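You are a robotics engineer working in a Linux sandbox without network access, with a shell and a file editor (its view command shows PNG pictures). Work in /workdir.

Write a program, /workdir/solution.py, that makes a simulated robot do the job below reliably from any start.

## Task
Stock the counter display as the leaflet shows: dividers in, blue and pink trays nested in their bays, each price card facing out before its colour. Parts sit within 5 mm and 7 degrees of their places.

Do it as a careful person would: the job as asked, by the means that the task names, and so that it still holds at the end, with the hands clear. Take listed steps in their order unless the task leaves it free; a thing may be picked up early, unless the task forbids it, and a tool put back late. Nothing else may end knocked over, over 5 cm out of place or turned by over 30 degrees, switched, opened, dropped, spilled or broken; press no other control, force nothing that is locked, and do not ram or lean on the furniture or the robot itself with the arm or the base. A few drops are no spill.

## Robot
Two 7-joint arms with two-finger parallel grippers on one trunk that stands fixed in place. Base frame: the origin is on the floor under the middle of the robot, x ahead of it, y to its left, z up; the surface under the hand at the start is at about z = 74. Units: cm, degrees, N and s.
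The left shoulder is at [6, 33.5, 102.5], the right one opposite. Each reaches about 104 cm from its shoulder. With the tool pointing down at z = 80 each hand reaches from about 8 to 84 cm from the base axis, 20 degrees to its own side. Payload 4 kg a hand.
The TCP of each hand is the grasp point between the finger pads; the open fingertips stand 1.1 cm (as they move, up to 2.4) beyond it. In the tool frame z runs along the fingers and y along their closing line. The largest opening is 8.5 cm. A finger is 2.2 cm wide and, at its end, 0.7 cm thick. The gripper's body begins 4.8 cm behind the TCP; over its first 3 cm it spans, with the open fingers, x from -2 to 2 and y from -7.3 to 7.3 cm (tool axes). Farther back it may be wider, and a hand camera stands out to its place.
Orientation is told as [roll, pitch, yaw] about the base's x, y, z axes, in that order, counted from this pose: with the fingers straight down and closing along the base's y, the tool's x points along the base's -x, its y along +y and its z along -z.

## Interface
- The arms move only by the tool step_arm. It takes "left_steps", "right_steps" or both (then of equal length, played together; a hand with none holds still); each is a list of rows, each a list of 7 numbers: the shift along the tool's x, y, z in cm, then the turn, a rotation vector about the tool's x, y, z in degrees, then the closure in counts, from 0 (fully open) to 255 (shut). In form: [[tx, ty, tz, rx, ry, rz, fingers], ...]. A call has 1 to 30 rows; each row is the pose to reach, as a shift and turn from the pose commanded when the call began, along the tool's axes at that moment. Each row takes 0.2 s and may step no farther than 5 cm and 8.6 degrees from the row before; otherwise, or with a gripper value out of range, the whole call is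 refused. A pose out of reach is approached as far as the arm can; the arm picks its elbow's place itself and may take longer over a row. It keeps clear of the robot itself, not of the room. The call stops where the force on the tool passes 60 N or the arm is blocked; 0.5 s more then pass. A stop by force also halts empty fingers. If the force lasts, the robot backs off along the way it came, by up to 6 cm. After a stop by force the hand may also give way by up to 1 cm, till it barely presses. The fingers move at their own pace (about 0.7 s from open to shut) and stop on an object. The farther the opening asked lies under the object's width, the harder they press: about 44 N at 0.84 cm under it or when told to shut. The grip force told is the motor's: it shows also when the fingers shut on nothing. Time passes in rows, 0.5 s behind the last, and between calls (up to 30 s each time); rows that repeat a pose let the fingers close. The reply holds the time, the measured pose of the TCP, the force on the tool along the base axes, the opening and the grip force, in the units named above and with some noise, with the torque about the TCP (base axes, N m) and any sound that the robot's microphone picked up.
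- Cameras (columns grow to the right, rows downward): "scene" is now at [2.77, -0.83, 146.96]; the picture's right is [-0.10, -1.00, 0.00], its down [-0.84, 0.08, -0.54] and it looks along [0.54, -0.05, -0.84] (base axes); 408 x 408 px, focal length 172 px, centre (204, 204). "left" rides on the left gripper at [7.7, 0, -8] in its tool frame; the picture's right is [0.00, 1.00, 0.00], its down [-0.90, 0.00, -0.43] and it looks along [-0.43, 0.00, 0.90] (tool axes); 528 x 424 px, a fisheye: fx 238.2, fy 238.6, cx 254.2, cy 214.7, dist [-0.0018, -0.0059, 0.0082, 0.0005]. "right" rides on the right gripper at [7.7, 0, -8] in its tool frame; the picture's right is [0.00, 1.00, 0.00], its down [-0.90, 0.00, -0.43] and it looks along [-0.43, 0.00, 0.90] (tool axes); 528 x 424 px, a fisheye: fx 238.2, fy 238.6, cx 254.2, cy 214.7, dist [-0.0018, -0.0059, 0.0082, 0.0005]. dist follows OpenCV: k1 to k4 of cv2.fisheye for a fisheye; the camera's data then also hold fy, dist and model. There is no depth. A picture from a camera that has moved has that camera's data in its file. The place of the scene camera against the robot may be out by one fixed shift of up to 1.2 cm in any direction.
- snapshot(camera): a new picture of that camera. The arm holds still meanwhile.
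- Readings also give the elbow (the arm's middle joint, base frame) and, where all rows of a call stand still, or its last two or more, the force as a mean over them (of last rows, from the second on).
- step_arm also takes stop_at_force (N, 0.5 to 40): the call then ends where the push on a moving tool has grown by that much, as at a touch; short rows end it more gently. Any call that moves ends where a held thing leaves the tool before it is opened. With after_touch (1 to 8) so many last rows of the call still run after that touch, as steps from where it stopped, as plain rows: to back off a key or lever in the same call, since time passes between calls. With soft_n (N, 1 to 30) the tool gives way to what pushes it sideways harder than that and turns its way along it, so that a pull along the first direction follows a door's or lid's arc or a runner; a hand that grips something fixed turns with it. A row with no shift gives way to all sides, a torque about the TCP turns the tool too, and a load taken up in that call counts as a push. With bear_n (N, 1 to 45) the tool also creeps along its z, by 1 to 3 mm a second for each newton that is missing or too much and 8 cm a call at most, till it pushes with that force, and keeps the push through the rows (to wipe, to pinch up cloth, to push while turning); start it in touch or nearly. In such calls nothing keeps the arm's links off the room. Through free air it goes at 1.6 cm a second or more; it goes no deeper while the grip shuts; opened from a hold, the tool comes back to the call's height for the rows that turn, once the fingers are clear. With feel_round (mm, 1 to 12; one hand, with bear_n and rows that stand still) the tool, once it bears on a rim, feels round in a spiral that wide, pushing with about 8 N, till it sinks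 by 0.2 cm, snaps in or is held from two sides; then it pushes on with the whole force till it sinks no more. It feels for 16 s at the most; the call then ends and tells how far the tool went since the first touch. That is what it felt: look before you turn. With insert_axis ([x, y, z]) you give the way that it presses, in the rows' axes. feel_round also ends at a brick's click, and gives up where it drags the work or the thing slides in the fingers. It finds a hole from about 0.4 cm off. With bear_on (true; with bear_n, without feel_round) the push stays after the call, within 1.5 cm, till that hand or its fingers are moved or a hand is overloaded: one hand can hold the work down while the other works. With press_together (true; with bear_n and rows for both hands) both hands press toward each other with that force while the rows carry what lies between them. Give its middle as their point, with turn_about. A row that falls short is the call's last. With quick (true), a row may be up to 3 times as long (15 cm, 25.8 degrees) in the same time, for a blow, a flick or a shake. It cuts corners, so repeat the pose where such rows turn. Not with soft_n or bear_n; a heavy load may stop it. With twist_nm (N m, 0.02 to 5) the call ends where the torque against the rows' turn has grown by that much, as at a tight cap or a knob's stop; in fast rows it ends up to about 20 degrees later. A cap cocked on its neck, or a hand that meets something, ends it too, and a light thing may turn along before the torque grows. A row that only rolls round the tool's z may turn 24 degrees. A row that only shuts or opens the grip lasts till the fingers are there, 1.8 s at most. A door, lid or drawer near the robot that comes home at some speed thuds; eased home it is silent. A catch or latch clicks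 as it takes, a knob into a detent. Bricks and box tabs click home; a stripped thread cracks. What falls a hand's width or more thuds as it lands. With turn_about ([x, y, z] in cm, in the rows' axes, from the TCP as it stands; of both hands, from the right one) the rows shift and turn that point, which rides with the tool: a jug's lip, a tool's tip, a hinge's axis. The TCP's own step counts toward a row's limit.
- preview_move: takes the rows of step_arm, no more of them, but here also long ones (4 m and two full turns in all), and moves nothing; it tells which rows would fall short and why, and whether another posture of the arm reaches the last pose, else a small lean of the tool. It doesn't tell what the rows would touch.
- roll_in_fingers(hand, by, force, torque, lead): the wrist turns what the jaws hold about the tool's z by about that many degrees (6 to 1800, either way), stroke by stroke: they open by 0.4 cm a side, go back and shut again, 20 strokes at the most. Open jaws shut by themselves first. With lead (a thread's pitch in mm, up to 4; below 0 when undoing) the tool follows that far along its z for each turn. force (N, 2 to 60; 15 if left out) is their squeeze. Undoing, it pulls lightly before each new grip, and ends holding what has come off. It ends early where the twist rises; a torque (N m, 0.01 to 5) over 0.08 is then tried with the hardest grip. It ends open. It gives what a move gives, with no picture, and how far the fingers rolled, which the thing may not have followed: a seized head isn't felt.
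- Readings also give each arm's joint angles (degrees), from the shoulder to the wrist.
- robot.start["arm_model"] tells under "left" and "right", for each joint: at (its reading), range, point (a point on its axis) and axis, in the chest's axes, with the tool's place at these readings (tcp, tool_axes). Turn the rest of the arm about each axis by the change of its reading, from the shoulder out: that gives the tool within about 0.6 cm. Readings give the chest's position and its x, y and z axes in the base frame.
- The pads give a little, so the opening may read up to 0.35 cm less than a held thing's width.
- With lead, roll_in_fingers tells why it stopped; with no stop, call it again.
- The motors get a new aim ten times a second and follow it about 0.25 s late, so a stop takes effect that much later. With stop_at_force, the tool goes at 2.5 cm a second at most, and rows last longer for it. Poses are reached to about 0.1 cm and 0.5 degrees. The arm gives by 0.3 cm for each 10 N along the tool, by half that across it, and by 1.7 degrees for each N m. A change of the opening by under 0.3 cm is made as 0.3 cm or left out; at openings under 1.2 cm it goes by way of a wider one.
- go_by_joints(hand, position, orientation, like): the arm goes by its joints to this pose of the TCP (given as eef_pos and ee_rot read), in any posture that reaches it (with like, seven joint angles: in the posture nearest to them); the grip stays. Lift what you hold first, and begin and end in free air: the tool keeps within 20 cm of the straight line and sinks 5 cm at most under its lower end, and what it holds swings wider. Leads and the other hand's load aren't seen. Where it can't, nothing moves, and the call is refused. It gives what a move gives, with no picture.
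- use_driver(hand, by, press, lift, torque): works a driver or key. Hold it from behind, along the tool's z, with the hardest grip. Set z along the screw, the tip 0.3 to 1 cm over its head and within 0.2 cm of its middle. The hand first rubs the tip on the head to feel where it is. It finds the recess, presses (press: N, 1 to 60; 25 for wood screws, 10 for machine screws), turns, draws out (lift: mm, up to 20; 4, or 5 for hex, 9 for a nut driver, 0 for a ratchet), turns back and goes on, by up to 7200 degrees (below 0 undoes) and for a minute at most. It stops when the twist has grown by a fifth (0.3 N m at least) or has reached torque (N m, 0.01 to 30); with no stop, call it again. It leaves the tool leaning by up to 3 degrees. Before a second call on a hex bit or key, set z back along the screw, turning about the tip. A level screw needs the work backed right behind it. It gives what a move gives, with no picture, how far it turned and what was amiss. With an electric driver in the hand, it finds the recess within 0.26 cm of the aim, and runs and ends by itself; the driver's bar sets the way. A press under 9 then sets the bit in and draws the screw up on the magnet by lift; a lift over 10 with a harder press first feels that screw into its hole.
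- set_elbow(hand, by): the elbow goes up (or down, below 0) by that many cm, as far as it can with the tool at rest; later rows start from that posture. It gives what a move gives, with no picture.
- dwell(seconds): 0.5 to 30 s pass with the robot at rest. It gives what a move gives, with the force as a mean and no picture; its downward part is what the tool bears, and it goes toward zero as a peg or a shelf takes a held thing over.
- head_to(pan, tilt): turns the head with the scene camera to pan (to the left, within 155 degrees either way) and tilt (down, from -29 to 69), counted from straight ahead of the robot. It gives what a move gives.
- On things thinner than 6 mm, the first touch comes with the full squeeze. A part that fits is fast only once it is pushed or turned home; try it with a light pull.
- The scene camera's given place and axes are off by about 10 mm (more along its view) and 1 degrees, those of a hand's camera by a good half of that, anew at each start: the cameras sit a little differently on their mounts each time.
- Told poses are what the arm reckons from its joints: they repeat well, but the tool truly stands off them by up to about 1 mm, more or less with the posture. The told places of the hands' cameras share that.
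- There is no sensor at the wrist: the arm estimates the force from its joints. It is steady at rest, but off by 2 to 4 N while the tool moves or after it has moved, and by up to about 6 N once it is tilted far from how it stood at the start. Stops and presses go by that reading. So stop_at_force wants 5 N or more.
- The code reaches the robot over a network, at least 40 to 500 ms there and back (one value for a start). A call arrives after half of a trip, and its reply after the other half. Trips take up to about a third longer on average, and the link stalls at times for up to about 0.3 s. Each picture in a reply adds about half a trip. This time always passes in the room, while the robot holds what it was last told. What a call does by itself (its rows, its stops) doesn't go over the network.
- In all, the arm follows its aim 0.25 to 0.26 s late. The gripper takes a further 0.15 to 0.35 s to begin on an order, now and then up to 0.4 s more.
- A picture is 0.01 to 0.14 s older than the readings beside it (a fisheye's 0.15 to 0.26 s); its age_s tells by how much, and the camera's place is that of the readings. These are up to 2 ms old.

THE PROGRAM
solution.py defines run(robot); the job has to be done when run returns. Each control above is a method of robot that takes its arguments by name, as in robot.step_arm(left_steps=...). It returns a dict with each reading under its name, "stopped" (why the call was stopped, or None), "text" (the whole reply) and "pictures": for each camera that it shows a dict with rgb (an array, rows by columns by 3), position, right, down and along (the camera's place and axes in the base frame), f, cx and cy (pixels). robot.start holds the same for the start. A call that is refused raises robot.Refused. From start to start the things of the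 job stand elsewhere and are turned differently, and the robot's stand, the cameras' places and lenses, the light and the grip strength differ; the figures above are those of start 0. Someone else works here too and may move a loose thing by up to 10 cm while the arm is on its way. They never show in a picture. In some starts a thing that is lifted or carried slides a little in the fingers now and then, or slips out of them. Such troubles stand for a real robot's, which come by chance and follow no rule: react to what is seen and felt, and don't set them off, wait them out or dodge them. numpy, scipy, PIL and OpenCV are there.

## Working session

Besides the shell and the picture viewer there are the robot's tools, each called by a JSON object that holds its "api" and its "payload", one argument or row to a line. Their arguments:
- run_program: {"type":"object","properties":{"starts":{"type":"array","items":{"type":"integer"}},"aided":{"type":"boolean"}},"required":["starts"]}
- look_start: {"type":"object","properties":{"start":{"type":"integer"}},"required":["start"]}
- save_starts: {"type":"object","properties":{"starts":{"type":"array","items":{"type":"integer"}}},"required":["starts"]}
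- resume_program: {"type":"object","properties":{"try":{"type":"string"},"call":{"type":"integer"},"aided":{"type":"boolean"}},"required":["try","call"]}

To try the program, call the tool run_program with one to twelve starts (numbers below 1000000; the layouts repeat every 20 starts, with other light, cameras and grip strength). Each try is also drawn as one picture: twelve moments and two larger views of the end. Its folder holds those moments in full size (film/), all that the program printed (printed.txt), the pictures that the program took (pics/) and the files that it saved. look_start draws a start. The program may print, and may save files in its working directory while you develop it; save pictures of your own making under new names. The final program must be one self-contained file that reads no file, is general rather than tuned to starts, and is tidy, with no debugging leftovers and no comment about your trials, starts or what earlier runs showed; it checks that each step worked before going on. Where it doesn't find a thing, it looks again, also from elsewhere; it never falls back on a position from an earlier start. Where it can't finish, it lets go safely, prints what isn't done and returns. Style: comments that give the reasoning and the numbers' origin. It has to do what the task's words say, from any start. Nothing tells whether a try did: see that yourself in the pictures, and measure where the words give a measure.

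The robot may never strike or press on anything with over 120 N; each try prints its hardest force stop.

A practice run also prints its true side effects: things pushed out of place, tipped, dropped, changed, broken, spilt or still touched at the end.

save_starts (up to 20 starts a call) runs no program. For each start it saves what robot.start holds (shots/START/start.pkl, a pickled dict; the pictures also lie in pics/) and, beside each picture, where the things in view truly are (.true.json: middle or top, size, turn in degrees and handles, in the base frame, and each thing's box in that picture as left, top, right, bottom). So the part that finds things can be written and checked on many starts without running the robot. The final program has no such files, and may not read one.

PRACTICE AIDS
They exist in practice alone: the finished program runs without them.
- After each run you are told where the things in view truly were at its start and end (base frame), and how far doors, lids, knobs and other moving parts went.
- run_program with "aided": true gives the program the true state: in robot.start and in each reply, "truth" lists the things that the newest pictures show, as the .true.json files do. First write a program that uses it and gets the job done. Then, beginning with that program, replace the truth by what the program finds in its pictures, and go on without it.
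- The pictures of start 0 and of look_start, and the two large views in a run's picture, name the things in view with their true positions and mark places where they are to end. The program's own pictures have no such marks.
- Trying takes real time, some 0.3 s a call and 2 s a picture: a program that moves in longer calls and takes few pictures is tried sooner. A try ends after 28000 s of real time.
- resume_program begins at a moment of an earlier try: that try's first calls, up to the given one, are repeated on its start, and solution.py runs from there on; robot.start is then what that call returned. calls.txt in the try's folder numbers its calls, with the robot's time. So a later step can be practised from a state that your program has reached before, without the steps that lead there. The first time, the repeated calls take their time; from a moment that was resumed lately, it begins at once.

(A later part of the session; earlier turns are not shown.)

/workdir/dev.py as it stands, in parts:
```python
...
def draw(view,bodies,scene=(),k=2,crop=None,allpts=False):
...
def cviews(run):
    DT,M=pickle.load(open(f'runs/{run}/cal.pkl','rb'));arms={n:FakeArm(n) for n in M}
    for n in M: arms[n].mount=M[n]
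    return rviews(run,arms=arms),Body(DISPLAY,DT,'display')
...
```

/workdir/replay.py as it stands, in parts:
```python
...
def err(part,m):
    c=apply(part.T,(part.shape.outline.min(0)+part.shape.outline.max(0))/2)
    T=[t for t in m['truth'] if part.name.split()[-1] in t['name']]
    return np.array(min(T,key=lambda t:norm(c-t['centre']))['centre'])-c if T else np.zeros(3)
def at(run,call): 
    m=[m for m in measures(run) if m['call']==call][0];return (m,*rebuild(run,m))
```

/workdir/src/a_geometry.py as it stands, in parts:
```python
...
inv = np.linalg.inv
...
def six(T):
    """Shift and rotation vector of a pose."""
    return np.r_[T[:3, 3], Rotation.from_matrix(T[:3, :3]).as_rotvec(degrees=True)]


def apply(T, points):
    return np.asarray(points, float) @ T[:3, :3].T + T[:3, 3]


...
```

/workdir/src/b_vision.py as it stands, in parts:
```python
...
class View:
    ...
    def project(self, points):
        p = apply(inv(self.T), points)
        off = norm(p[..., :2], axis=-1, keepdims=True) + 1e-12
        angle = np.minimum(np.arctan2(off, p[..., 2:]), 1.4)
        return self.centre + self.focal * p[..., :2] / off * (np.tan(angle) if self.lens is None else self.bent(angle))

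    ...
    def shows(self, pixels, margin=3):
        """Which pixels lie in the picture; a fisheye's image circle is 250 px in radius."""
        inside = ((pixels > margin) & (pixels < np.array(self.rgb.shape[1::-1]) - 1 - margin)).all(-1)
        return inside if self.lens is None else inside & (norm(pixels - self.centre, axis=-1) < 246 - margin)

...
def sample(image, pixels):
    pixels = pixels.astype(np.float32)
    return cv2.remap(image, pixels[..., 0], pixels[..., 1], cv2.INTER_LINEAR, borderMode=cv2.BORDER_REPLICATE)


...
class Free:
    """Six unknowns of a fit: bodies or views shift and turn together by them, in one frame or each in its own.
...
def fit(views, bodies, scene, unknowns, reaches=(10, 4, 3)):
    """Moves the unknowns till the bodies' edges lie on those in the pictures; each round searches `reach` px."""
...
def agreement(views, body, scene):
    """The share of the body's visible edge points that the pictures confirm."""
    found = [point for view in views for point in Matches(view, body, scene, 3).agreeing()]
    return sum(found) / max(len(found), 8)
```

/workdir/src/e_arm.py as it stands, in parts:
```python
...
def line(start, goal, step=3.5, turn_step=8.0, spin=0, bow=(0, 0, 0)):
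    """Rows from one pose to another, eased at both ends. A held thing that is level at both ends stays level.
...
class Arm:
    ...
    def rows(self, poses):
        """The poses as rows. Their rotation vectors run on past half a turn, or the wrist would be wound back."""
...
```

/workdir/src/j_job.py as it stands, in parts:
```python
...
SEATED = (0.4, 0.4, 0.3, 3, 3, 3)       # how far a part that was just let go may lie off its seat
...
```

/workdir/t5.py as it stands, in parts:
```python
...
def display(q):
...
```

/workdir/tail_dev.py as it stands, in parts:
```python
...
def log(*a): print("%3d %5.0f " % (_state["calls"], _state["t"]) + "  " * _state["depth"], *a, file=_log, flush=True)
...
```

{"api": "run_program", "payload": {
  "starts": [27,28,29,31,32,33],
  "aided": true
}}

```text
start 27: the program ran to its end; ended at 1781 s after 864 calls; force stops 0; side effects: none; picture: runs/016_start27/film.png
truly, at the start (base frame, cm): shelf divider middle [22.2, -2.4, 76.5], turned 75.0 degrees; shelf divider middle [28.7, -14.9, 76.5], turned -89.0 degrees; shelf divider middle [34.2, -20.8, 76.5], turned -92.0 degrees; snack tray middle [61.0, 6.0, 75.9], turned -104.0 degrees; snack tray middle [42.5, -61.0, 75.9], turned 81.0 degrees; snack tray middle [37.9, 23.3, 75.9], turned 5.0 degrees; snack tray middle [50.0, -40.7, 75.9], turned -79.0 degrees; snack tray middle [35.8, 5.7, 75.9], turned -97.0 degrees; snack tray middle [31.1, -40.9, 75.9], turned -90.0 degrees; snack tray middle [66.1, 25.2, 75.9], turned -102.0 degrees; price card middle [62.0, -56.1, 77.1], turned -77.0 degrees; price card middle [57.1, -57.2, 77.1], turned -77.0 degrees; counter display middle [47.7, -17.0, 79.0], turned -90.0 degrees; leaflet middle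 [79.5, -26.5, 87.3], turned -89.0 degrees; ticket block middle [59.5, -56.6, 75.0], turned -77.0 degrees
truly, at the end (base frame, cm): shelf divider middle [48.0, -29.8, 78.7], turned 0.0 degrees; shelf divider middle [48.1, -17.0, 78.7], turned -180.0 degrees; shelf divider middle [48.0, -4.2, 78.7], turned -180.0 degrees; snack tray middle [48.1, -10.6, 78.7], turned -90.0 degrees; snack tray middle [48.1, -10.7, 79.2], turned 90.0 degrees; snack tray middle [48.1, -10.6, 78.1], turned -90.0 degrees; snack tray middle [48.1, -10.6, 79.8], turned 90.0 degrees; snack tray middle [48.0, -23.4, 78.1], turned 90.0 degrees; snack tray middle [48.0, -23.3, 79.2], turned -90.0 degrees; snack tray middle [48.0, -23.4, 78.7], turned -90.0 degrees; price card middle [38.0, -10.7, 76.9], turned -90.0 degrees; price card middle [38.0, -23.4, 76.9], turned -90.0 degrees; ticket block middle [59.5, -56.6, 75.0], turned -77.0 degrees
the blue tray slipped out of the fingers; looking again
the pink card does not sit right; looking again
the fingers missed the pink card; looking again
the fingers missed the pink card; looking again
the fingers missed the pink card; looking again
the fingers missed the pink card; looking again
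the pink card is not where it was; looking again
the fingers missed the pink card; looking again
the fingers missed the pink card; looking again
Stopping: no pink card could be put in
Not done: pink card

start 28: the program ran to its end; ended at 842 s after 443 calls; force stops 0; side effects: none; picture: runs/016_start28/film.png
truly, at the start (base frame, cm): shelf divider middle [21.9, -7.8, 76.5], turned 102.0 degrees; shelf divider middle [29.0, -3.7, 76.5], turned -84.0 degrees; shelf divider middle [35.0, -0.6, 76.5], turned -90.0 degrees; snack tray middle [56.9, 25.1, 75.9], turned 135.0 degrees; snack tray middle [34.6, -49.6, 75.9], turned 101.0 degrees; snack tray middle [37.0, 42.8, 75.9], turned -87.0 degrees; snack tray middle [57.9, -26.8, 75.9], turned -66.0 degrees; snack tray middle [37.5, 23.7, 75.9], turned -93.0 degrees; snack tray middle [35.5, -29.6, 75.9], turned -48.0 degrees; snack tray middle [60.8, 43.7, 75.9], turned 78.0 degrees; price card middle [54.6, -41.2, 77.1], turned -86.0 degrees; price card middle [49.6, -41.6, 77.1], turned -86.0 degrees; counter display middle [47.7, -2.0, 79.0], turned -90.0 degrees; leaflet middle [80.1, -3.9, 87.3], turned -87.0 degrees; ticket block middle [52.1, -41.4, 75.0], turned -86.0 degrees
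truly, at the end (base frame, cm): shelf divider middle [48.1, -2.0, 78.7], turned 0.0 degrees; shelf divider middle [48.1, -14.8, 78.7], turned 0.0 degrees; shelf divider middle [47.9, 10.8, 78.7], turned 0.0 degrees; snack tray middle [47.8, 4.4, 78.7], turned 90.0 degrees; snack tray middle [47.8, 4.4, 79.2], turned -90.0 degrees; snack tray middle [47.8, 4.4, 78.1], turned 90.0 degrees; snack tray middle [47.8, 4.4, 79.8], turned -90.0 degrees; snack tray middle [47.9, -8.4, 78.7], turned 90.0 degrees; snack tray middle [47.9, -8.4, 78.1], turned 90.0 degrees; snack tray middle [47.9, -8.4, 79.2], turned 90.0 degrees; price card middle [37.9, 4.3, 76.9], turned -90.0 degrees; price card middle [38.0, -8.5, 76.9], turned -90.0 degrees; ticket block middle [52.0, -41.4, 75.0], turned -86.0 degrees
The display is stocked.

start 29: the program ran to its end; ended at 1169 s after 648 calls; force stops 0; side effects: none; picture: runs/016_start29/film.png
truly, at the start (base frame, cm): shelf divider middle [38.9, -15.4, 76.5], turned -93.0 degrees; shelf divider middle [44.7, -6.1, 76.5], turned -93.0 degrees; shelf divider middle [49.0, -6.9, 76.5], turned -92.0 degrees; snack tray middle [69.8, 19.7, 75.9], turned 173.0 degrees; snack tray middle [45.3, -50.0, 75.9], turned -27.0 degrees; snack tray middle [51.9, 39.7, 75.9], turned 116.0 degrees; snack tray middle [72.9, -31.4, 75.9], turned -96.0 degrees; snack tray middle [43.2, 16.5, 75.9], turned -11.0 degrees; snack tray middle [51.3, -33.5, 75.9], turned -88.0 degrees; snack tray middle [83.1, 41.4, 75.9], turned 22.0 degrees; price card middle [63.7, -47.4, 77.1], turned -120.0 degrees; price card middle [59.4, -44.9, 77.1], turned -120.0 degrees; counter display middle [62.7, -7.0, 79.0], turned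 -90.0 degrees; ticket block middle [61.5, -46.1, 75.0], turned -120.0 degrees
truly, at the end (base frame, cm): shelf divider middle [63.1, -19.8, 78.7], turned 0.0 degrees; shelf divider middle [63.0, -7.0, 78.7], turned 0.0 degrees; shelf divider middle [62.9, 5.8, 78.7], turned 180.0 degrees; snack tray middle [63.0, -0.6, 78.7], turned -90.0 degrees; snack tray middle [63.0, -0.6, 79.2], turned 90.0 degrees; snack tray middle [63.0, -0.5, 78.1], turned 90.0 degrees; snack tray middle [63.0, -0.5, 79.8], turned -90.0 degrees; snack tray middle [62.9, -13.5, 78.1], turned 90.0 degrees; snack tray middle [62.9, -13.5, 78.7], turned -90.0 degrees; snack tray middle [62.9, -13.5, 79.2], turned 90.0 degrees; price card middle [52.9, -0.7, 76.9], turned -90.0 degrees; price card middle [55.0, -34.5, 74.1], turned -132.0 degrees
the pink tray does not go into its place; looking again
the pink card slipped out of the fingers; looking again
no pink card can be taken; looking again
Stopping: no pink card can be taken
Not done: pink card

start 31: the program ran to its end; ended at 843 s after 472 calls; force stops 0; side effects: none; picture: runs/016_start31/film.png
truly, at the start (base frame, cm): shelf divider middle [28.2, -16.5, 76.5], turned 95.0 degrees; shelf divider middle [34.1, -13.6, 76.5], turned -83.0 degrees; shelf divider middle [38.6, -12.0, 76.5], turned -90.0 degrees; snack tray middle [60.6, 12.8, 75.9], turned -74.0 degrees; snack tray middle [41.3, -56.3, 75.9], turned 96.0 degrees; snack tray middle [35.5, 34.0, 75.9], turned 85.0 degrees; snack tray middle [75.5, -33.2, 75.9], turned -104.0 degrees; snack tray middle [38.7, 15.2, 75.9], turned -84.0 degrees; snack tray middle [36.9, -37.6, 75.9], turned -117.0 degrees; snack tray middle [56.2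, 31.1, 75.9], turned 176.0 degrees; price card middle [69.5, -51.8, 77.1], turned -123.0 degrees; price card middle [65.3, -49.1, 77.1], turned -123.0 degrees; counter display middle [52.7, -12.0, 79.0], turned -90.0 degrees; ticket block middle [67.4, -50.4, 75.0], turned -123.0 degrees; leaflet middle [82.2, 0.3, 87.3], turned -91.0 degrees
truly, at the end (base frame, cm): shelf divider middle [53.1, 0.8, 78.7], turned 180.0 degrees; shelf divider middle [53.0, -12.0, 78.7], turned 0.0 degrees; shelf divider middle [53.1, -24.8, 78.7], turned 0.0 degrees; snack tray middle [53.1, -5.6, 79.2], turned -90.0 degrees; snack tray middle [53.1, -5.6, 78.7], turned -90.0 degrees; snack tray middle [53.1, -5.6, 78.1], turned -90.0 degrees; snack tray middle [53.1, -5.6, 79.8], turned -90.0 degrees; snack tray middle [53.0, -18.4, 79.2], turned -90.0 degrees; snack tray middle [53.0, -18.4, 78.1], turned 90.0 degrees; snack tray middle [53.0, -18.4, 78.7], turned 90.0 degrees; price card middle [43.0, -5.7, 76.9], turned -90.0 degrees; price card middle [43.0, -18.4, 76.9], turned -90.0 degrees
no clear way for the left hand; looking again
The display is stocked.

start 32: the program ran to its end; ended at 894 s after 446 calls; force stops 0; side effects: none; picture: runs/016_start32/film.png
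truly, at the start (base frame, cm): shelf divider middle [32.0, -8.5, 76.5], turned -93.0 degrees; shelf divider middle [39.2, -8.0, 76.5], turned -95.0 degrees; shelf divider middle [43.6, -12.0, 76.5], turned -90.0 degrees; snack tray middle [74.7, 12.3, 75.9], turned -77.0 degrees; snack tray middle [48.7, -60.5, 75.9], turned 47.0 degrees; snack tray middle [47.3, 29.6, 75.9], turned 19.0 degrees; snack tray middle [64.8, -37.0, 75.9], turned 91.0 degrees; snack tray middle [51.6, 11.5, 75.9], turned -73.0 degrees; snack tray middle [43.8, -34.2, 75.9], turned -85.0 degrees; snack tray middle [74.0, 29.9, 75.9], turned 82.0 degrees; price card middle [68.4, -50.9, 77.1], turned -103.0 degrees; price card middle [63.5, -49.7, 77.1], turned -103.0 degrees; counter display middle [57.7, -12.0, 79.0], turned -90.0 degrees; ticket block middle [66.0, -50.3, 75.0], turned -103.0 degrees; leaflet middle [86.4, -20.7, 87.3], turned -85.0 degrees
truly, at the end (base frame, cm): shelf divider middle [58.0, -24.8, 78.7], turned 0.0 degrees; shelf divider middle [58.0, 0.8, 78.7], turned 0.0 degrees; shelf divider middle [58.0, -11.9, 78.7], turned 0.0 degrees; snack tray middle [58.0, -5.6, 78.7], turned -91.0 degrees; snack tray middle [58.0, -5.6, 79.2], turned 89.0 degrees; snack tray middle [58.0, -5.6, 78.1], turned 89.0 degrees; snack tray middle [58.0, -5.6, 79.8], turned 89.0 degrees; snack tray middle [58.1, -18.4, 78.1], turned -90.0 degrees; snack tray middle [58.1, -18.4, 78.7], turned -90.0 degrees; snack tray middle [58.2, -18.4, 79.2], turned 90.0 degrees; price card middle [48.0, -5.7, 76.9], turned -90.0 degrees; price card middle [48.0, -18.5, 76.9], turned -89.0 degrees
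The display is stocked.

start 33: the program ran to its end; ended at 890 s after 484 calls; force stops 0; side effects: none; picture: runs/016_start33/film.png
truly, at the start (base frame, cm): shelf divider middle [29.7, -1.5, 76.5], turned -85.0 degrees; shelf divider middle [37.8, -1.9, 76.5], turned -104.0 degrees; shelf divider middle [70.0, 2.4, 76.5], turned 72.0 degrees; snack tray middle [60.1, 24.9, 75.9], turned -85.0 degrees; snack tray middle [41.2, -44.4, 75.9], turned -138.0 degrees; snack tray middle [34.9, 46.3, 75.9], turned -51.0 degrees; snack tray middle [64.4, -25.2, 75.9], turned -93.0 degrees; snack tray middle [32.8, 20.4, 75.9], turned 176.0 degrees; snack tray middle [32.6, -23.1, 75.9], turned 15.0 degrees; snack tray middle [57.8, 42.9, 75.9], turned 105.0 degrees; price card middle [67.1, -41.4, 77.1], turned -105.0 degrees; price card middle [62.3, -40.1, 77.1], turned -105.0 degrees; counter display middle [52.7, -2.0, 79.0], turned -90.0 degrees; ticket block middle [64.7, -40.7, 75.0], turned -105.0 degrees; leaflet middle [85.9, -3.4, 87.3], turned -89.0 degrees
truly, at the end (base frame, cm): shelf divider middle [53.0, -14.8, 78.7], turned 0.0 degrees; shelf divider middle [53.1, -2.0, 78.7], turned 180.0 degrees; shelf divider middle [53.0, 10.8, 78.7], turned 180.0 degrees; snack tray middle [53.0, 4.3, 79.2], turned -90.0 degrees; snack tray middle [53.0, 4.3, 78.1], turned 90.0 degrees; snack tray middle [53.0, 4.3, 78.7], turned 90.0 degrees; snack tray middle [53.0, 4.3, 79.8], turned -90.0 degrees; snack tray middle [53.0, -8.5, 78.1], turned -90.0 degrees; snack tray middle [53.0, -8.5, 78.7], turned -90.0 degrees; snack tray middle [53.0, -8.5, 79.2], turned 90.0 degrees; price card middle [43.0, 4.4, 76.9], turned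 -90.0 degrees; price card middle [42.9, -8.4, 76.9], turned -90.0 degrees
the pink tray does not go into its place; looking again
The display is stocked.
```

```bash
cd /workdir; cat > ev.sh <<'E'
#!/bin/bash
# usage: ev.sh RUNDIR FROM TO -> log lines between calls
awk -v a=$2 -v b=$3 '$1>=a && $1<=b' runs/$1/log.txt | grep -v -E "preview|not workable|as much as${4:+|$4}" | sed 's/  */ /g; s/true-est/te/; s/\[ /[/g' | cut -c1-${W:-175}
E
chmod +x ev.sh; grep -n "RAISED\|!!" runs/016_*/log.txt | grep -v "as much as" | sed 's/  */ /g' | cut -c6-170 | grep -v carry_out
```

```text
016_start27/log.txt:61:177 351 !! stopped in row 5 (left hand): the held thing left the tool; the commanded pose is now the [] time: 350.6 | left_eef_pos: [37.15, 29
016_start29/log.txt:175:466 841 !! stopped in row 8 (right hand): the held thing left the tool; the commanded pose is now the ['heard: thud'] time: 841.2 | left_eef_
016_start29/log.txt:211:646 1163 choose RAISED Trouble('no pink card can be taken')
```

```bash
cd /workdir && ./ev.sh 016_start27 170 200; echo; grep -n "pink card" runs/016_start27/log.txt | head -3; ./ev.sh 016_start27 420 580; echo ---; W=600 ./ev.sh 016_start29 455 470 | cut -c1-700
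```

```text
171 340 refit blue tray[37.85 23.34 74.05 -0.07 -0.18 95.01] 1 share 0.97 te [0.06 -0.04 0. ] yaw 5.0 tilt 0
175 349 shift True off [0.04 -0. -0.01 -0.1 -0.1 -0. ] z 6.99 open 0.4 j [27. 48. 78. 129. -63. 85. -95.]
177 351 !! stopped in row 5 (left hand): the held thing left the tool; the commanded pose is now the [] time: 350.6 | left_eef_pos: [37.15, 29.8, 89.31] | left_ee_rot: [-27.7,
177 351 carry_out RAISED Trouble('the blue tray slipped out of the fingers')
177 351 free_hand
177 351 review [36.54 21.82 85.01]
188 374 refit pink tray[35.84 5.63 74.07 -0.17 -0.36 172.6 ] 3 share 0.97 te [-0.04 0.08 -0.02] yaw -97.0 tilt 0
188 374 refit blue tray[39.16 27.05 74.05 0.05 -0.12 78.31] 3 share 0.98 te [-0.05 0.06 -0. ] yaw -12.0 tilt 0
190 374 choose (blue tray[39.16 27.05 74.05 0.05 -0.12 78.31], left, 7, place[0. 6.4 2.2], 4.34)
193 380 refit blue tray[39.11 27.06 74.03 -0.03 -0.09 78.28] 1 share 0.99 te [-0. 0.04 0.02] yaw -12.0 tilt 0
197 389 shift True off [-0.02 -0.02 -0.01 0.1 0.2 -0. ] z 6.99 open 0.4 j [55. 32. 15. 114. 21. 51. -45.]

18: 76   151  refit pink card[ 57.09 -57.21  74.87  -0.12   1.01  12.33] 3 share 0.87 true-est [-0.03  0.01 -0.07] yaw -77.0 tilt 0
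188:467   945  choose (pink card[ 57.09 -57.21  74.87  -0.12   1.01  12.33], right, 0, place[-10.06  -6.4    0.6 ], 4.09)
189:471   956    refit pink card[ 57.08 -57.21  74.87  -0.11   0.96  12.8 ] 1 share 0.98 true-est [-0.02 -0.   -0.07] yaw -77.0 tilt 0
420 837 held: [0.01 0.03 -0.02 0.37 -0.15 0.06] D [0.02 0.05 0.01 0.03] share 0.88/0.81 fits 1 te [0.04 -0.04 -0.24] yaw 90.0 tilt 1 
420 837 short 1.4000000000000001
421 840 shift True off [-0. -0.02 -0.01 0.21 -0.22 0.01] z 9.41 open 0.4 j [60. 19. 11. 132. 66. 21. -21.]
422 845 shift True off [-0.01 0.02 -0.02 0.11 -0.12 0.01] z 5.40 open 0.4 j [65. 27. 18. 135. 91. 14. -48.]
426 850 seated: [-0.08 0.07 0.02 0.69 0.1 0.04] D [0.02 -0.04 0.03 0.04] share 0.93/0.84 fits 1 te [0.03 0.06 -0.13] yaw 90.0 tilt 0 est [0.07 6.37 3.99]
426 850 filled [0.06 0.7 ]
430 859 choose (blue card[62.04 -56.07 74.86 0.03 0.12 12.57], right, 0, place[-10.06 6.4 0.6 ], 4.79)
433 866 refit blue card[62. -56.09 74.86 -0.02 0.54 12.78] 1 share 0.96 te [-0.02 -0.01 -0.06] yaw -77.0 tilt 0
437 874 shift True off [-0.04 0.02 0.04 -0. -0.1 0. ] z 7.04 open 0.16 j [-35. 52. -28. 63. 23. 70. 111.]
443 891 shift True off [0.08 -0.11 0.1 -0.36 -0.07 0.24] z 7.14 open 0.16 j [19. 15. -18. 131. 8. 36. -43.]
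445 891 held: [0.12 0.04 -0.05 -0.02 0.12 0.01] D [0.02 -0. -0. 0.05] share 0.96/0.74 fits 1 te [-0.03 0.07 -0.13] yaw -180.0 tilt 0 
446 897 shift True off [-0.02 -0.03 0.04 0.05 0.04 -0.08] z 7.08 open 0.16 j [7. 29. -40. 115. 26. 45. 27.]
447 899 shift True off [-0.05 0.01 0.04 0.05 0.05 -0.12] z 4.28 open 0.16 j [9. 33. -37. 114. 30. 42. 26.]
448 899 held: [-0.03 0.03 -0. -0.01 -0.08 0.01] D [0.03 0.06 0.06 0.06] share 0.98/0.87 fits 1 te [0. -0.01 -0.12] yaw -90.0 tilt 0 
448 899 short 0.5
449 901 shift True off [0.02 -0.07 -0.07 -0.02 0.04 -0.19] z 3.83 open 0.16 j [9. 34. -37. 114. 30. 42. 26.]
450 905 shift True off [0.02 -0.01 -0.03 -0.02 0.04 -0.19] z 1.17 open 0.16 j [11. 37. -34. 115. 33. 38. 23.]
464 942 seated: [0.08 -0.09 -0.03 0.2 -1.52 0.46] D [-0.06 -0.09 -0.06 -0.01] share 0.72/0.78 fits 1 te [-0.02 0.01 -0.11] yaw -90.0 tilt 0 est [-9.91 6.39 0.63]
464 942 filled [0.09 1.6 ]
467 945 choose (pink card[57.09 -57.21 74.87 -0.12 1.01 12.33], right, 0, place[-10.06 -6.4 0.6 ], 4.09)
471 956 refit pink card[57.08 -57.21 74.87 -0.11 0.96 12.8 ] 1 share 0.98 te [-0.02 -0. -0.07] yaw -77.0 tilt 0
475 964 shift True off [-0.03 -0.01 0.06 -0. -0. 0. ] z 7.06 open 0.16 j [-28. 44. -6. 74. 5. 62. 124.]
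481 981 shift True off [0.04 -0.05 -0. -0.06 0.03 0.04] z 7.03 open 0.16 j [35. 14. 0. 131. -0. 35. -34.]
483 981 held: [0.1 0.01 0.04 -0.01 0.25 0. ] D [0.02 0.09 -0. -0.02] share 0.95/0.80 fits 1 te [0.04 0.05 -0.13] yaw -180.0 tilt 0 
484 986 shift True off [0.01 0.07 -0.01 0.18 -0.04 -0.06] z 7.02 open 0.16 j [5. 18. -16. 126. 8. 37. 64.]
485 989 shift True off [0.04 -0.01 -0.02 0.18 -0.05 -0.15] z 4.22 open 0.16 j [6. 24. -14. 124. 10. 33. 63.]
486 989 held: [-0.04 0.06 0.01 -0.02 -0.09 0.02] D [0.02 -0.02 0.04 -0.06] share 1.00/0.82 fits 1 te [-0. 0.06 -0.06] yaw -90.0 tilt 0 
486 989 short 0.0
487 991 shift True off [-0.05 -0.02 -0.05 0.1 -0.06 -0.1 ] z 3.83 open 0.16 j [6. 24. -14. 124. 11. 32. 62.]
488 996 shift True off [0.02 0. 0.14 0.1 -0.06 -0.1 ] z 0.67 open 0.16 j [8. 29. -12. 126. 13. 26. 60.]
500 1027 seated: [0.34 0.05 0.23 1.09 -6.08 0.55] D [-0.06 -0. -0.05 0.12] share 0.66/0.73 fits 25 te [-0.07 0. -0.34] yaw -90.0 tilt 0 est [-9.68 -6.33 0.88]
500 1027 carry_out RAISED Trouble('the pink card does not sit right')
500 1027 free_hand
500 1027 review [38.32 -23.36 74.96]
523 1091 refit block[59.57 -56.62 74.05 -0. 0. 12.61] 3 share 0.93 te [-0.07 0.02 -0.05] yaw -77.0 tilt 0
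523 1091 refit block[59.57 -56.62 74.05 -0. 0. 12.62] 3 share 0.93 te [-0.07 0.02 -0.05] yaw -77.0 tilt 0
523 1091 refit block[59.64 -56.61 74.05 0. 0. 102.53] 3 share 0.52 te [-0.14 0.01 -0.05] yaw -77.0 tilt 0
523 1091 refit block[59.65 -56.64 74.05 0. 0. 102.64] 3 share 0.49 te [-0.15 0.04 -0.05] yaw -77.0 tilt 0
523 1091 refit pink card[57.03 -57.21 74.85 -0.11 1.1 11.64] 3 share 0.40 te [-19.07 33.8 -0.25] yaw -90.0 tilt 0
523 1091 faces_out False
523 1091 refit pink card[56.98 -57.39 74.84 -4.93 -0.49 -167.51] 3 share 0.32 te [-19.11 33.96 -0.24] yaw -90.0 tilt 0
523 1091 refit pink card[61.94 -56.16 74.85 -0.2 1.84 13.88] 3 share 0.44 te [-24.01 32.74 -0.25] yaw -90.0 tilt 0
523 1091 faces_out True
536 1120 refit pink card[61.85 -56.44 74.82 -0.1 0.88 12.71] 3 share 0.67 te [-23.88 33.03 -0.22] yaw -90.0 tilt 0
539 1120 choose (pink card[61.85 -56.44 74.82 -0.1 0.88 12.71], right, 18, place[-10.06 -6.4 0.6 ], 5.13)
543 1131 refit pink card[61.79 -56.35 74.82 -0.24 2.08 12.8 ] 1 share 0.75 te [-23.88 32.93 -0.22] yaw -90.0 tilt 0
546 1138 carry_out RAISED Trouble('the fingers missed the pink card')
546 1138 free_hand
548 1143 review [61.79 -56.35 74.82]
572 1188 refit block[59.57 -56.61 74.05 -0. -0. 12.59] 3 share 0.92 te [-0.07 0.01 -0.05] yaw -77.0 tilt 0
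572 1188 refit block[59.57 -56.61 74.05 -0. -0. 12.6 ] 3 share 0.93 te [-0.07 0.01 -0.05] yaw -77.0 tilt 0
572 1188 refit block[59.65 -56.7 74.05 0. 0. 102.35] 3 share 0.43 te [-0.15 0.1 -0.05] yaw -77.0 tilt 0
572 1188 refit block[59.67 -56.7 74.05 -0. 0. 102.6 ] 3 share 0.38 te [-0.17 0.1 -0.05] yaw -77.0 tilt 0
572 1188 refit pink card[57. -57.23 74.85 -0.24 2.12 11.8 ] 3 share 0.38 te [-19.08 33.81 -0.24] yaw -90.0 tilt 0
572 1188 faces_out False
572 1188 refit pink card[57.04 -57.4 74.8 -6.37 -0.65 -167.23] 3 share 0.43 te [-19.21 33.96 -0.19] yaw -90.0 tilt 0
---
456 823 choose (pink card[59.31 -44.86 74.81 0.38 1.39 -29.75], right, 0, place[-10.06 -6.4 0.6 ], 4.34)
460 832 refit pink card[59.37 -44.86 74.81 0.21 0.79 -29.94] 1 share 0.97 te [0.01 -0.02 -0.01] yaw -120.0 tilt 0
464 839 shift True off [-0.07 0.03 0.07 0. 0. 0. ] z 7.07 open 0.15 j [-27. 45. -26. 78. 20. 62. 58.]
466 841 !! stopped in row 8 (right hand): the held thing left the tool; the commanded pose is now the ['heard: thud'] time: 841.2 | left_eef_pos: [30.02, 43.97, 107.99] | left_ee_rot: [-0.2, 0.1, 119.8] | left_contact_force: [0.1, -1.2, 0.7] | left_moment: [0.11, -0.09, 0.06] | left_opening: 8.51 | left_gripper_force: 0.2 | left_joint angles: [-36.4, -6.2, -9.9, 105.9, -1.1, 80.0, 86.9] | left_elbow: [1.88, 30.7, 144.29] | right_eef_pos: [54.31, -31.98, 88.55] | right_ee_rot: [-0.3, -0.1, -140.4] | right_contact_force: [-0.6, 0.2, -0.6] | right_moment: [-0.26, -0.06, -0.09] | right_opening: 0.
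466 841 carry_out RAISED Trouble('the pink card slipped out of the fingers')
466 841 free_hand
466 841 review [54.28 -31.96 82.95]
```

```bash
cd /workdir && for r in 016_start29 016_start31 016_start33; do echo $r; grep -E "shift False|carry_out RAISED|short None" runs/$r/log.txt | sed 's/  */ /g' | cut -c1-150; done
```

```text
016_start29
333 589 short None
333 589 carry_out RAISED Trouble('the pink tray does not go into its place')
466 841 carry_out RAISED Trouble('the pink card slipped out of the fingers')
016_start31
 97 162 shift False off [-0.07 0.02 0.21 0.11 -0.06 -0.09] z 2.25 open 0.27 j [ 2. 41. -11. 98. 11. 43. -19.]
200 336 carry_out RAISED NoWay('no clear way for the left hand')
016_start33
100 174 shift False off [-0.03 -0.01 0.21 0.1 -0.23 0.05] z 2.27 open 0.29 j [ 14. 43. -12. 92. 11. 46. -30.]
185 322 shift False off [ 0.03 0.02 0.25 -0.09 -0.24 0.07] z 2.32 open 0.41 j [ 47. 43. -16. 108. 75. 38. -32.]
211 362 short None
211 362 carry_out RAISED Trouble('the pink tray does not go into its place')
218 384 shift False off [-0.02 0.01 0.15 0.24 0.02 0.21] z 0.01 open 0.41 j [ 64. 45. 12. 109. 15. 51. -61.]
```

```bash
cd /workdir && ./ev.sh 016_start31 192 215; echo; ./ev.sh 016_start29 320 334; ./ev.sh 016_start33 200 211; cat > t27.py <<'E'
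from replay import *
ims=[]
for run,call in (('016_start27',500),('016_start27',464)):
    m,job,V,st=at(run,call);p=job.part
    fit(V,[p,job.display],job.bodies,[Free(SEATED,[p],p.T),Free((0.3, 0.3, 0.05, 0.02, 0.02, 0.5),[b for b in job.bodies if b is job.display or getattr(b,'place',0)],job.display.T),Free([.1]*6,[V[-1]])],(14,7,4,3))
    print(err(job.part,m),len(V),[agreement([v],p,job.bodies) for v in V],six(inv(job.display.T)@p.T))
    ims+=[draw(v,[job.part],job.bodies,k=4,crop=(apply(job.part.T,(0,0,2.3)),170)) for v in V]
cv2.imwrite('v/a.png',np.hstack(ims))
E
python3 t27.py
```

```text
193 322 choose (pink tray[56.27 31.18 73.94 0.03 0.03 85.75], left, 21, place[0. -6.4 2.2], 4.99)
196 328 refit pink tray[56.21 31.23 73.97 -0.08 -0. 85.74] 1 share 0.98 te [-0.01 -0.13 0.08] yaw 176.0 tilt 0
200 336 shift True off [0. 0.01 -0.02 -0. 0.2 -0. ] z 6.98 open 0.41 j [-54. 80. -90. 78. 53. 82. 161.]
200 336 carry_out RAISED NoWay('no clear way for the left hand')
200 336 free_hand
201 337 shift True off [0.01 0.01 -0.02 0. -0. -0.1 ] z 6.98 open 0.41 j [-54. 80. -90. 78. 53. 82. 161.]
204 340 shift True off [0.01 0.02 0.03 0. 0.2 -0.1 ] z 5.45 open 0.41 j [-54. 81. -89. 79. 54. 81. 161.]
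206 347 shift True off [0.04 0.01 0.16 -0.1 0.1 -0.1 ] z 0.04 open 0.41 j [-54. 85. -86. 80. 58. 77. 162.]
208 351 review [56.17 31.28 73.97]

322 571 shift True off [0.02 0.04 -0.08 0. -0.1 -0. ] z 6.92 open 0.4 j [16. 52. 33. 75. -27. 32. -93.]
328 586 shift True off [-0.14 0.04 0.08 -0.04 0.05 -0.17] z 10.43 open 0.4 j [18. 51. -15. 66. -16. 52. -18.]
330 586 held: [-0.18 0.06 -0.63 2.53 0.1 -0.23] D [-0.09 0.08 0.01 -0.02] share 0.85/0.70 fits 1 te [-0.01 -0.02 -0.03] yaw -90.0 tilt 3 
331 589 shift True off [-0.07 0.07 0.02 0.09 0.07 -0.01] z 9.18 open 0.4 j [16. 55. -17. 62. -18. 52. -15.]
333 589 held: [0. -0.01 -0.05 0.14 0.14 0.08] D [-0.02 -0.06 -0.03 0.04] share 0.86/0.68 fits 1 te [0.01 -0.1 -0.06] yaw -90.0 tilt 0 
333 589 short None
333 589 carry_out RAISED Trouble('the pink tray does not go into its place')
333 589 free_hand
334 591 shift True off [-0.01 0.01 -0. -0. -0. 0. ] z 9.20 open 0.4 j [16. 55. -17. 62. -18. 52. -15.]
201 347 shift True off [-0.04 0.05 0.03 0.1 0.2 0. ] z 7.03 open 0.41 j [62. 34. 11. 108. 14. 60. -57.]
206 359 shift True off [-0.03 0.03 -0.03 0.14 0.12 -0.12] z 9.22 open 0.41 j [59. 36. -4. 99. 44. 41. -5.]
208 359 held: [0.07 -0.02 -0.6 -2.76 -0.35 0.24] D [-0.07 0.09 -0.09 -0.04] share 0.85/0.75 fits 1 te [0.16 0. 0.1 ] yaw 90.0 tilt 3 
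209 362 shift True off [0.04 -0.01 -0.02 0.06 -0.13 -0.11] z 7.93 open 0.41 j [61. 38. 0. 100. 49. 36. -10.]
211 362 held: [-0.01 -0.01 -0.02 -0.26 -0.75 0.16] D [0.01 0.04 -0.07 0.01] share 0.94/0.78 fits 1 te [0.14 -0.08 0.16] yaw 90.0 tilt 0 
211 362 short None
211 362 carry_out RAISED Trouble('the pink tray does not go into its place')
211 362 free_hand
[ 0.014  0.01  -0.217] 2 [np.float64(0.6214285714285714), np.float64(0.5681818181818182)] [-9.988 -6.383  0.733  0.361 -0.248 -0.17 ]
[-0.017  0.011 -0.105] 2 [np.float64(0.6513157894736842), np.float64(0.7183908045977011)] [-9.913  6.394  0.63   0.199 -1.522  0.469]
```

View /workdir/v/a.png

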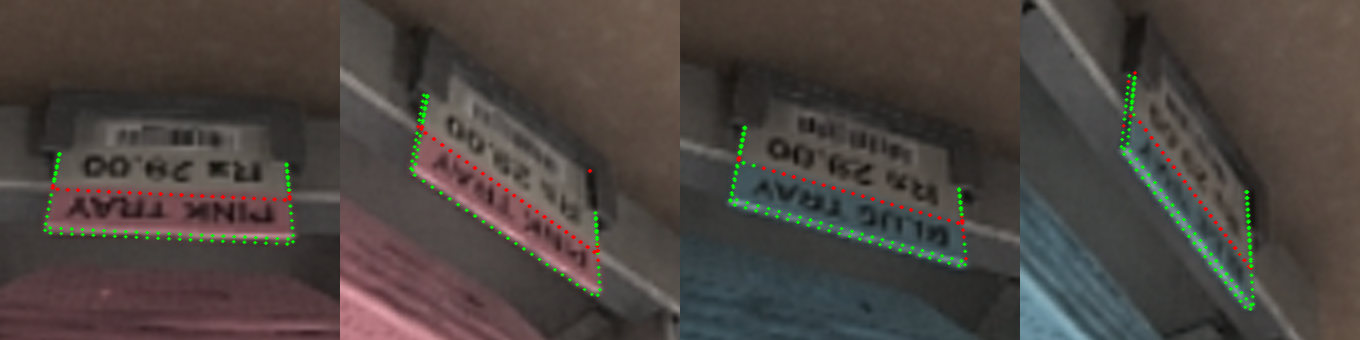

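```bash
cd /workdir && cat > t32.py <<'E'
from replay import *
V,D=cviews('016_start29');V=[V[i] for i in (0,3,4,7)]
xs=np.arange(50,-25,-0.25);ys=np.arange(75,-75,-0.25);rows=[]
for z in (74,68,62):
    P=np.stack(np.meshgrid(xs,ys,z,indexing='ij'),-1)[:,:,0];acc=0;cnt=1e-6
    for v in V:
        px=v.project(P);w=v.shows(px)[...,None];acc=acc+w*sample(v.rgb,px);cnt=cnt+w
    im=(acc/cnt)[...,::-1].astype('u1').copy()
    for x in range(-20,50,10): cv2.line(im,(0,(50-x)*4),(8,(50-x)*4),(0,0,255));cv2.putText(im,str(x),(9,(50-x)*4+4),0,.35,(0,0,255))
    for y in range(-70,71,10): cv2.line(im,((75-y)*4,0),((75-y)*4,8),(0,0,255));cv2.putText(im,str(y),((75-y)*4-8,18),0,.35,(0,0,255))
    rows.append(im)
top=np.hstack([V[0].rgb,V[1].rgb])[...,::-1].astype('u1');top=cv2.resize(top,(1200,482))
cv2.imwrite('v/a.png',np.vstack([np.hstack(rows[:2]),top]))
E
python3 t32.py
```

```text
(no output)
```

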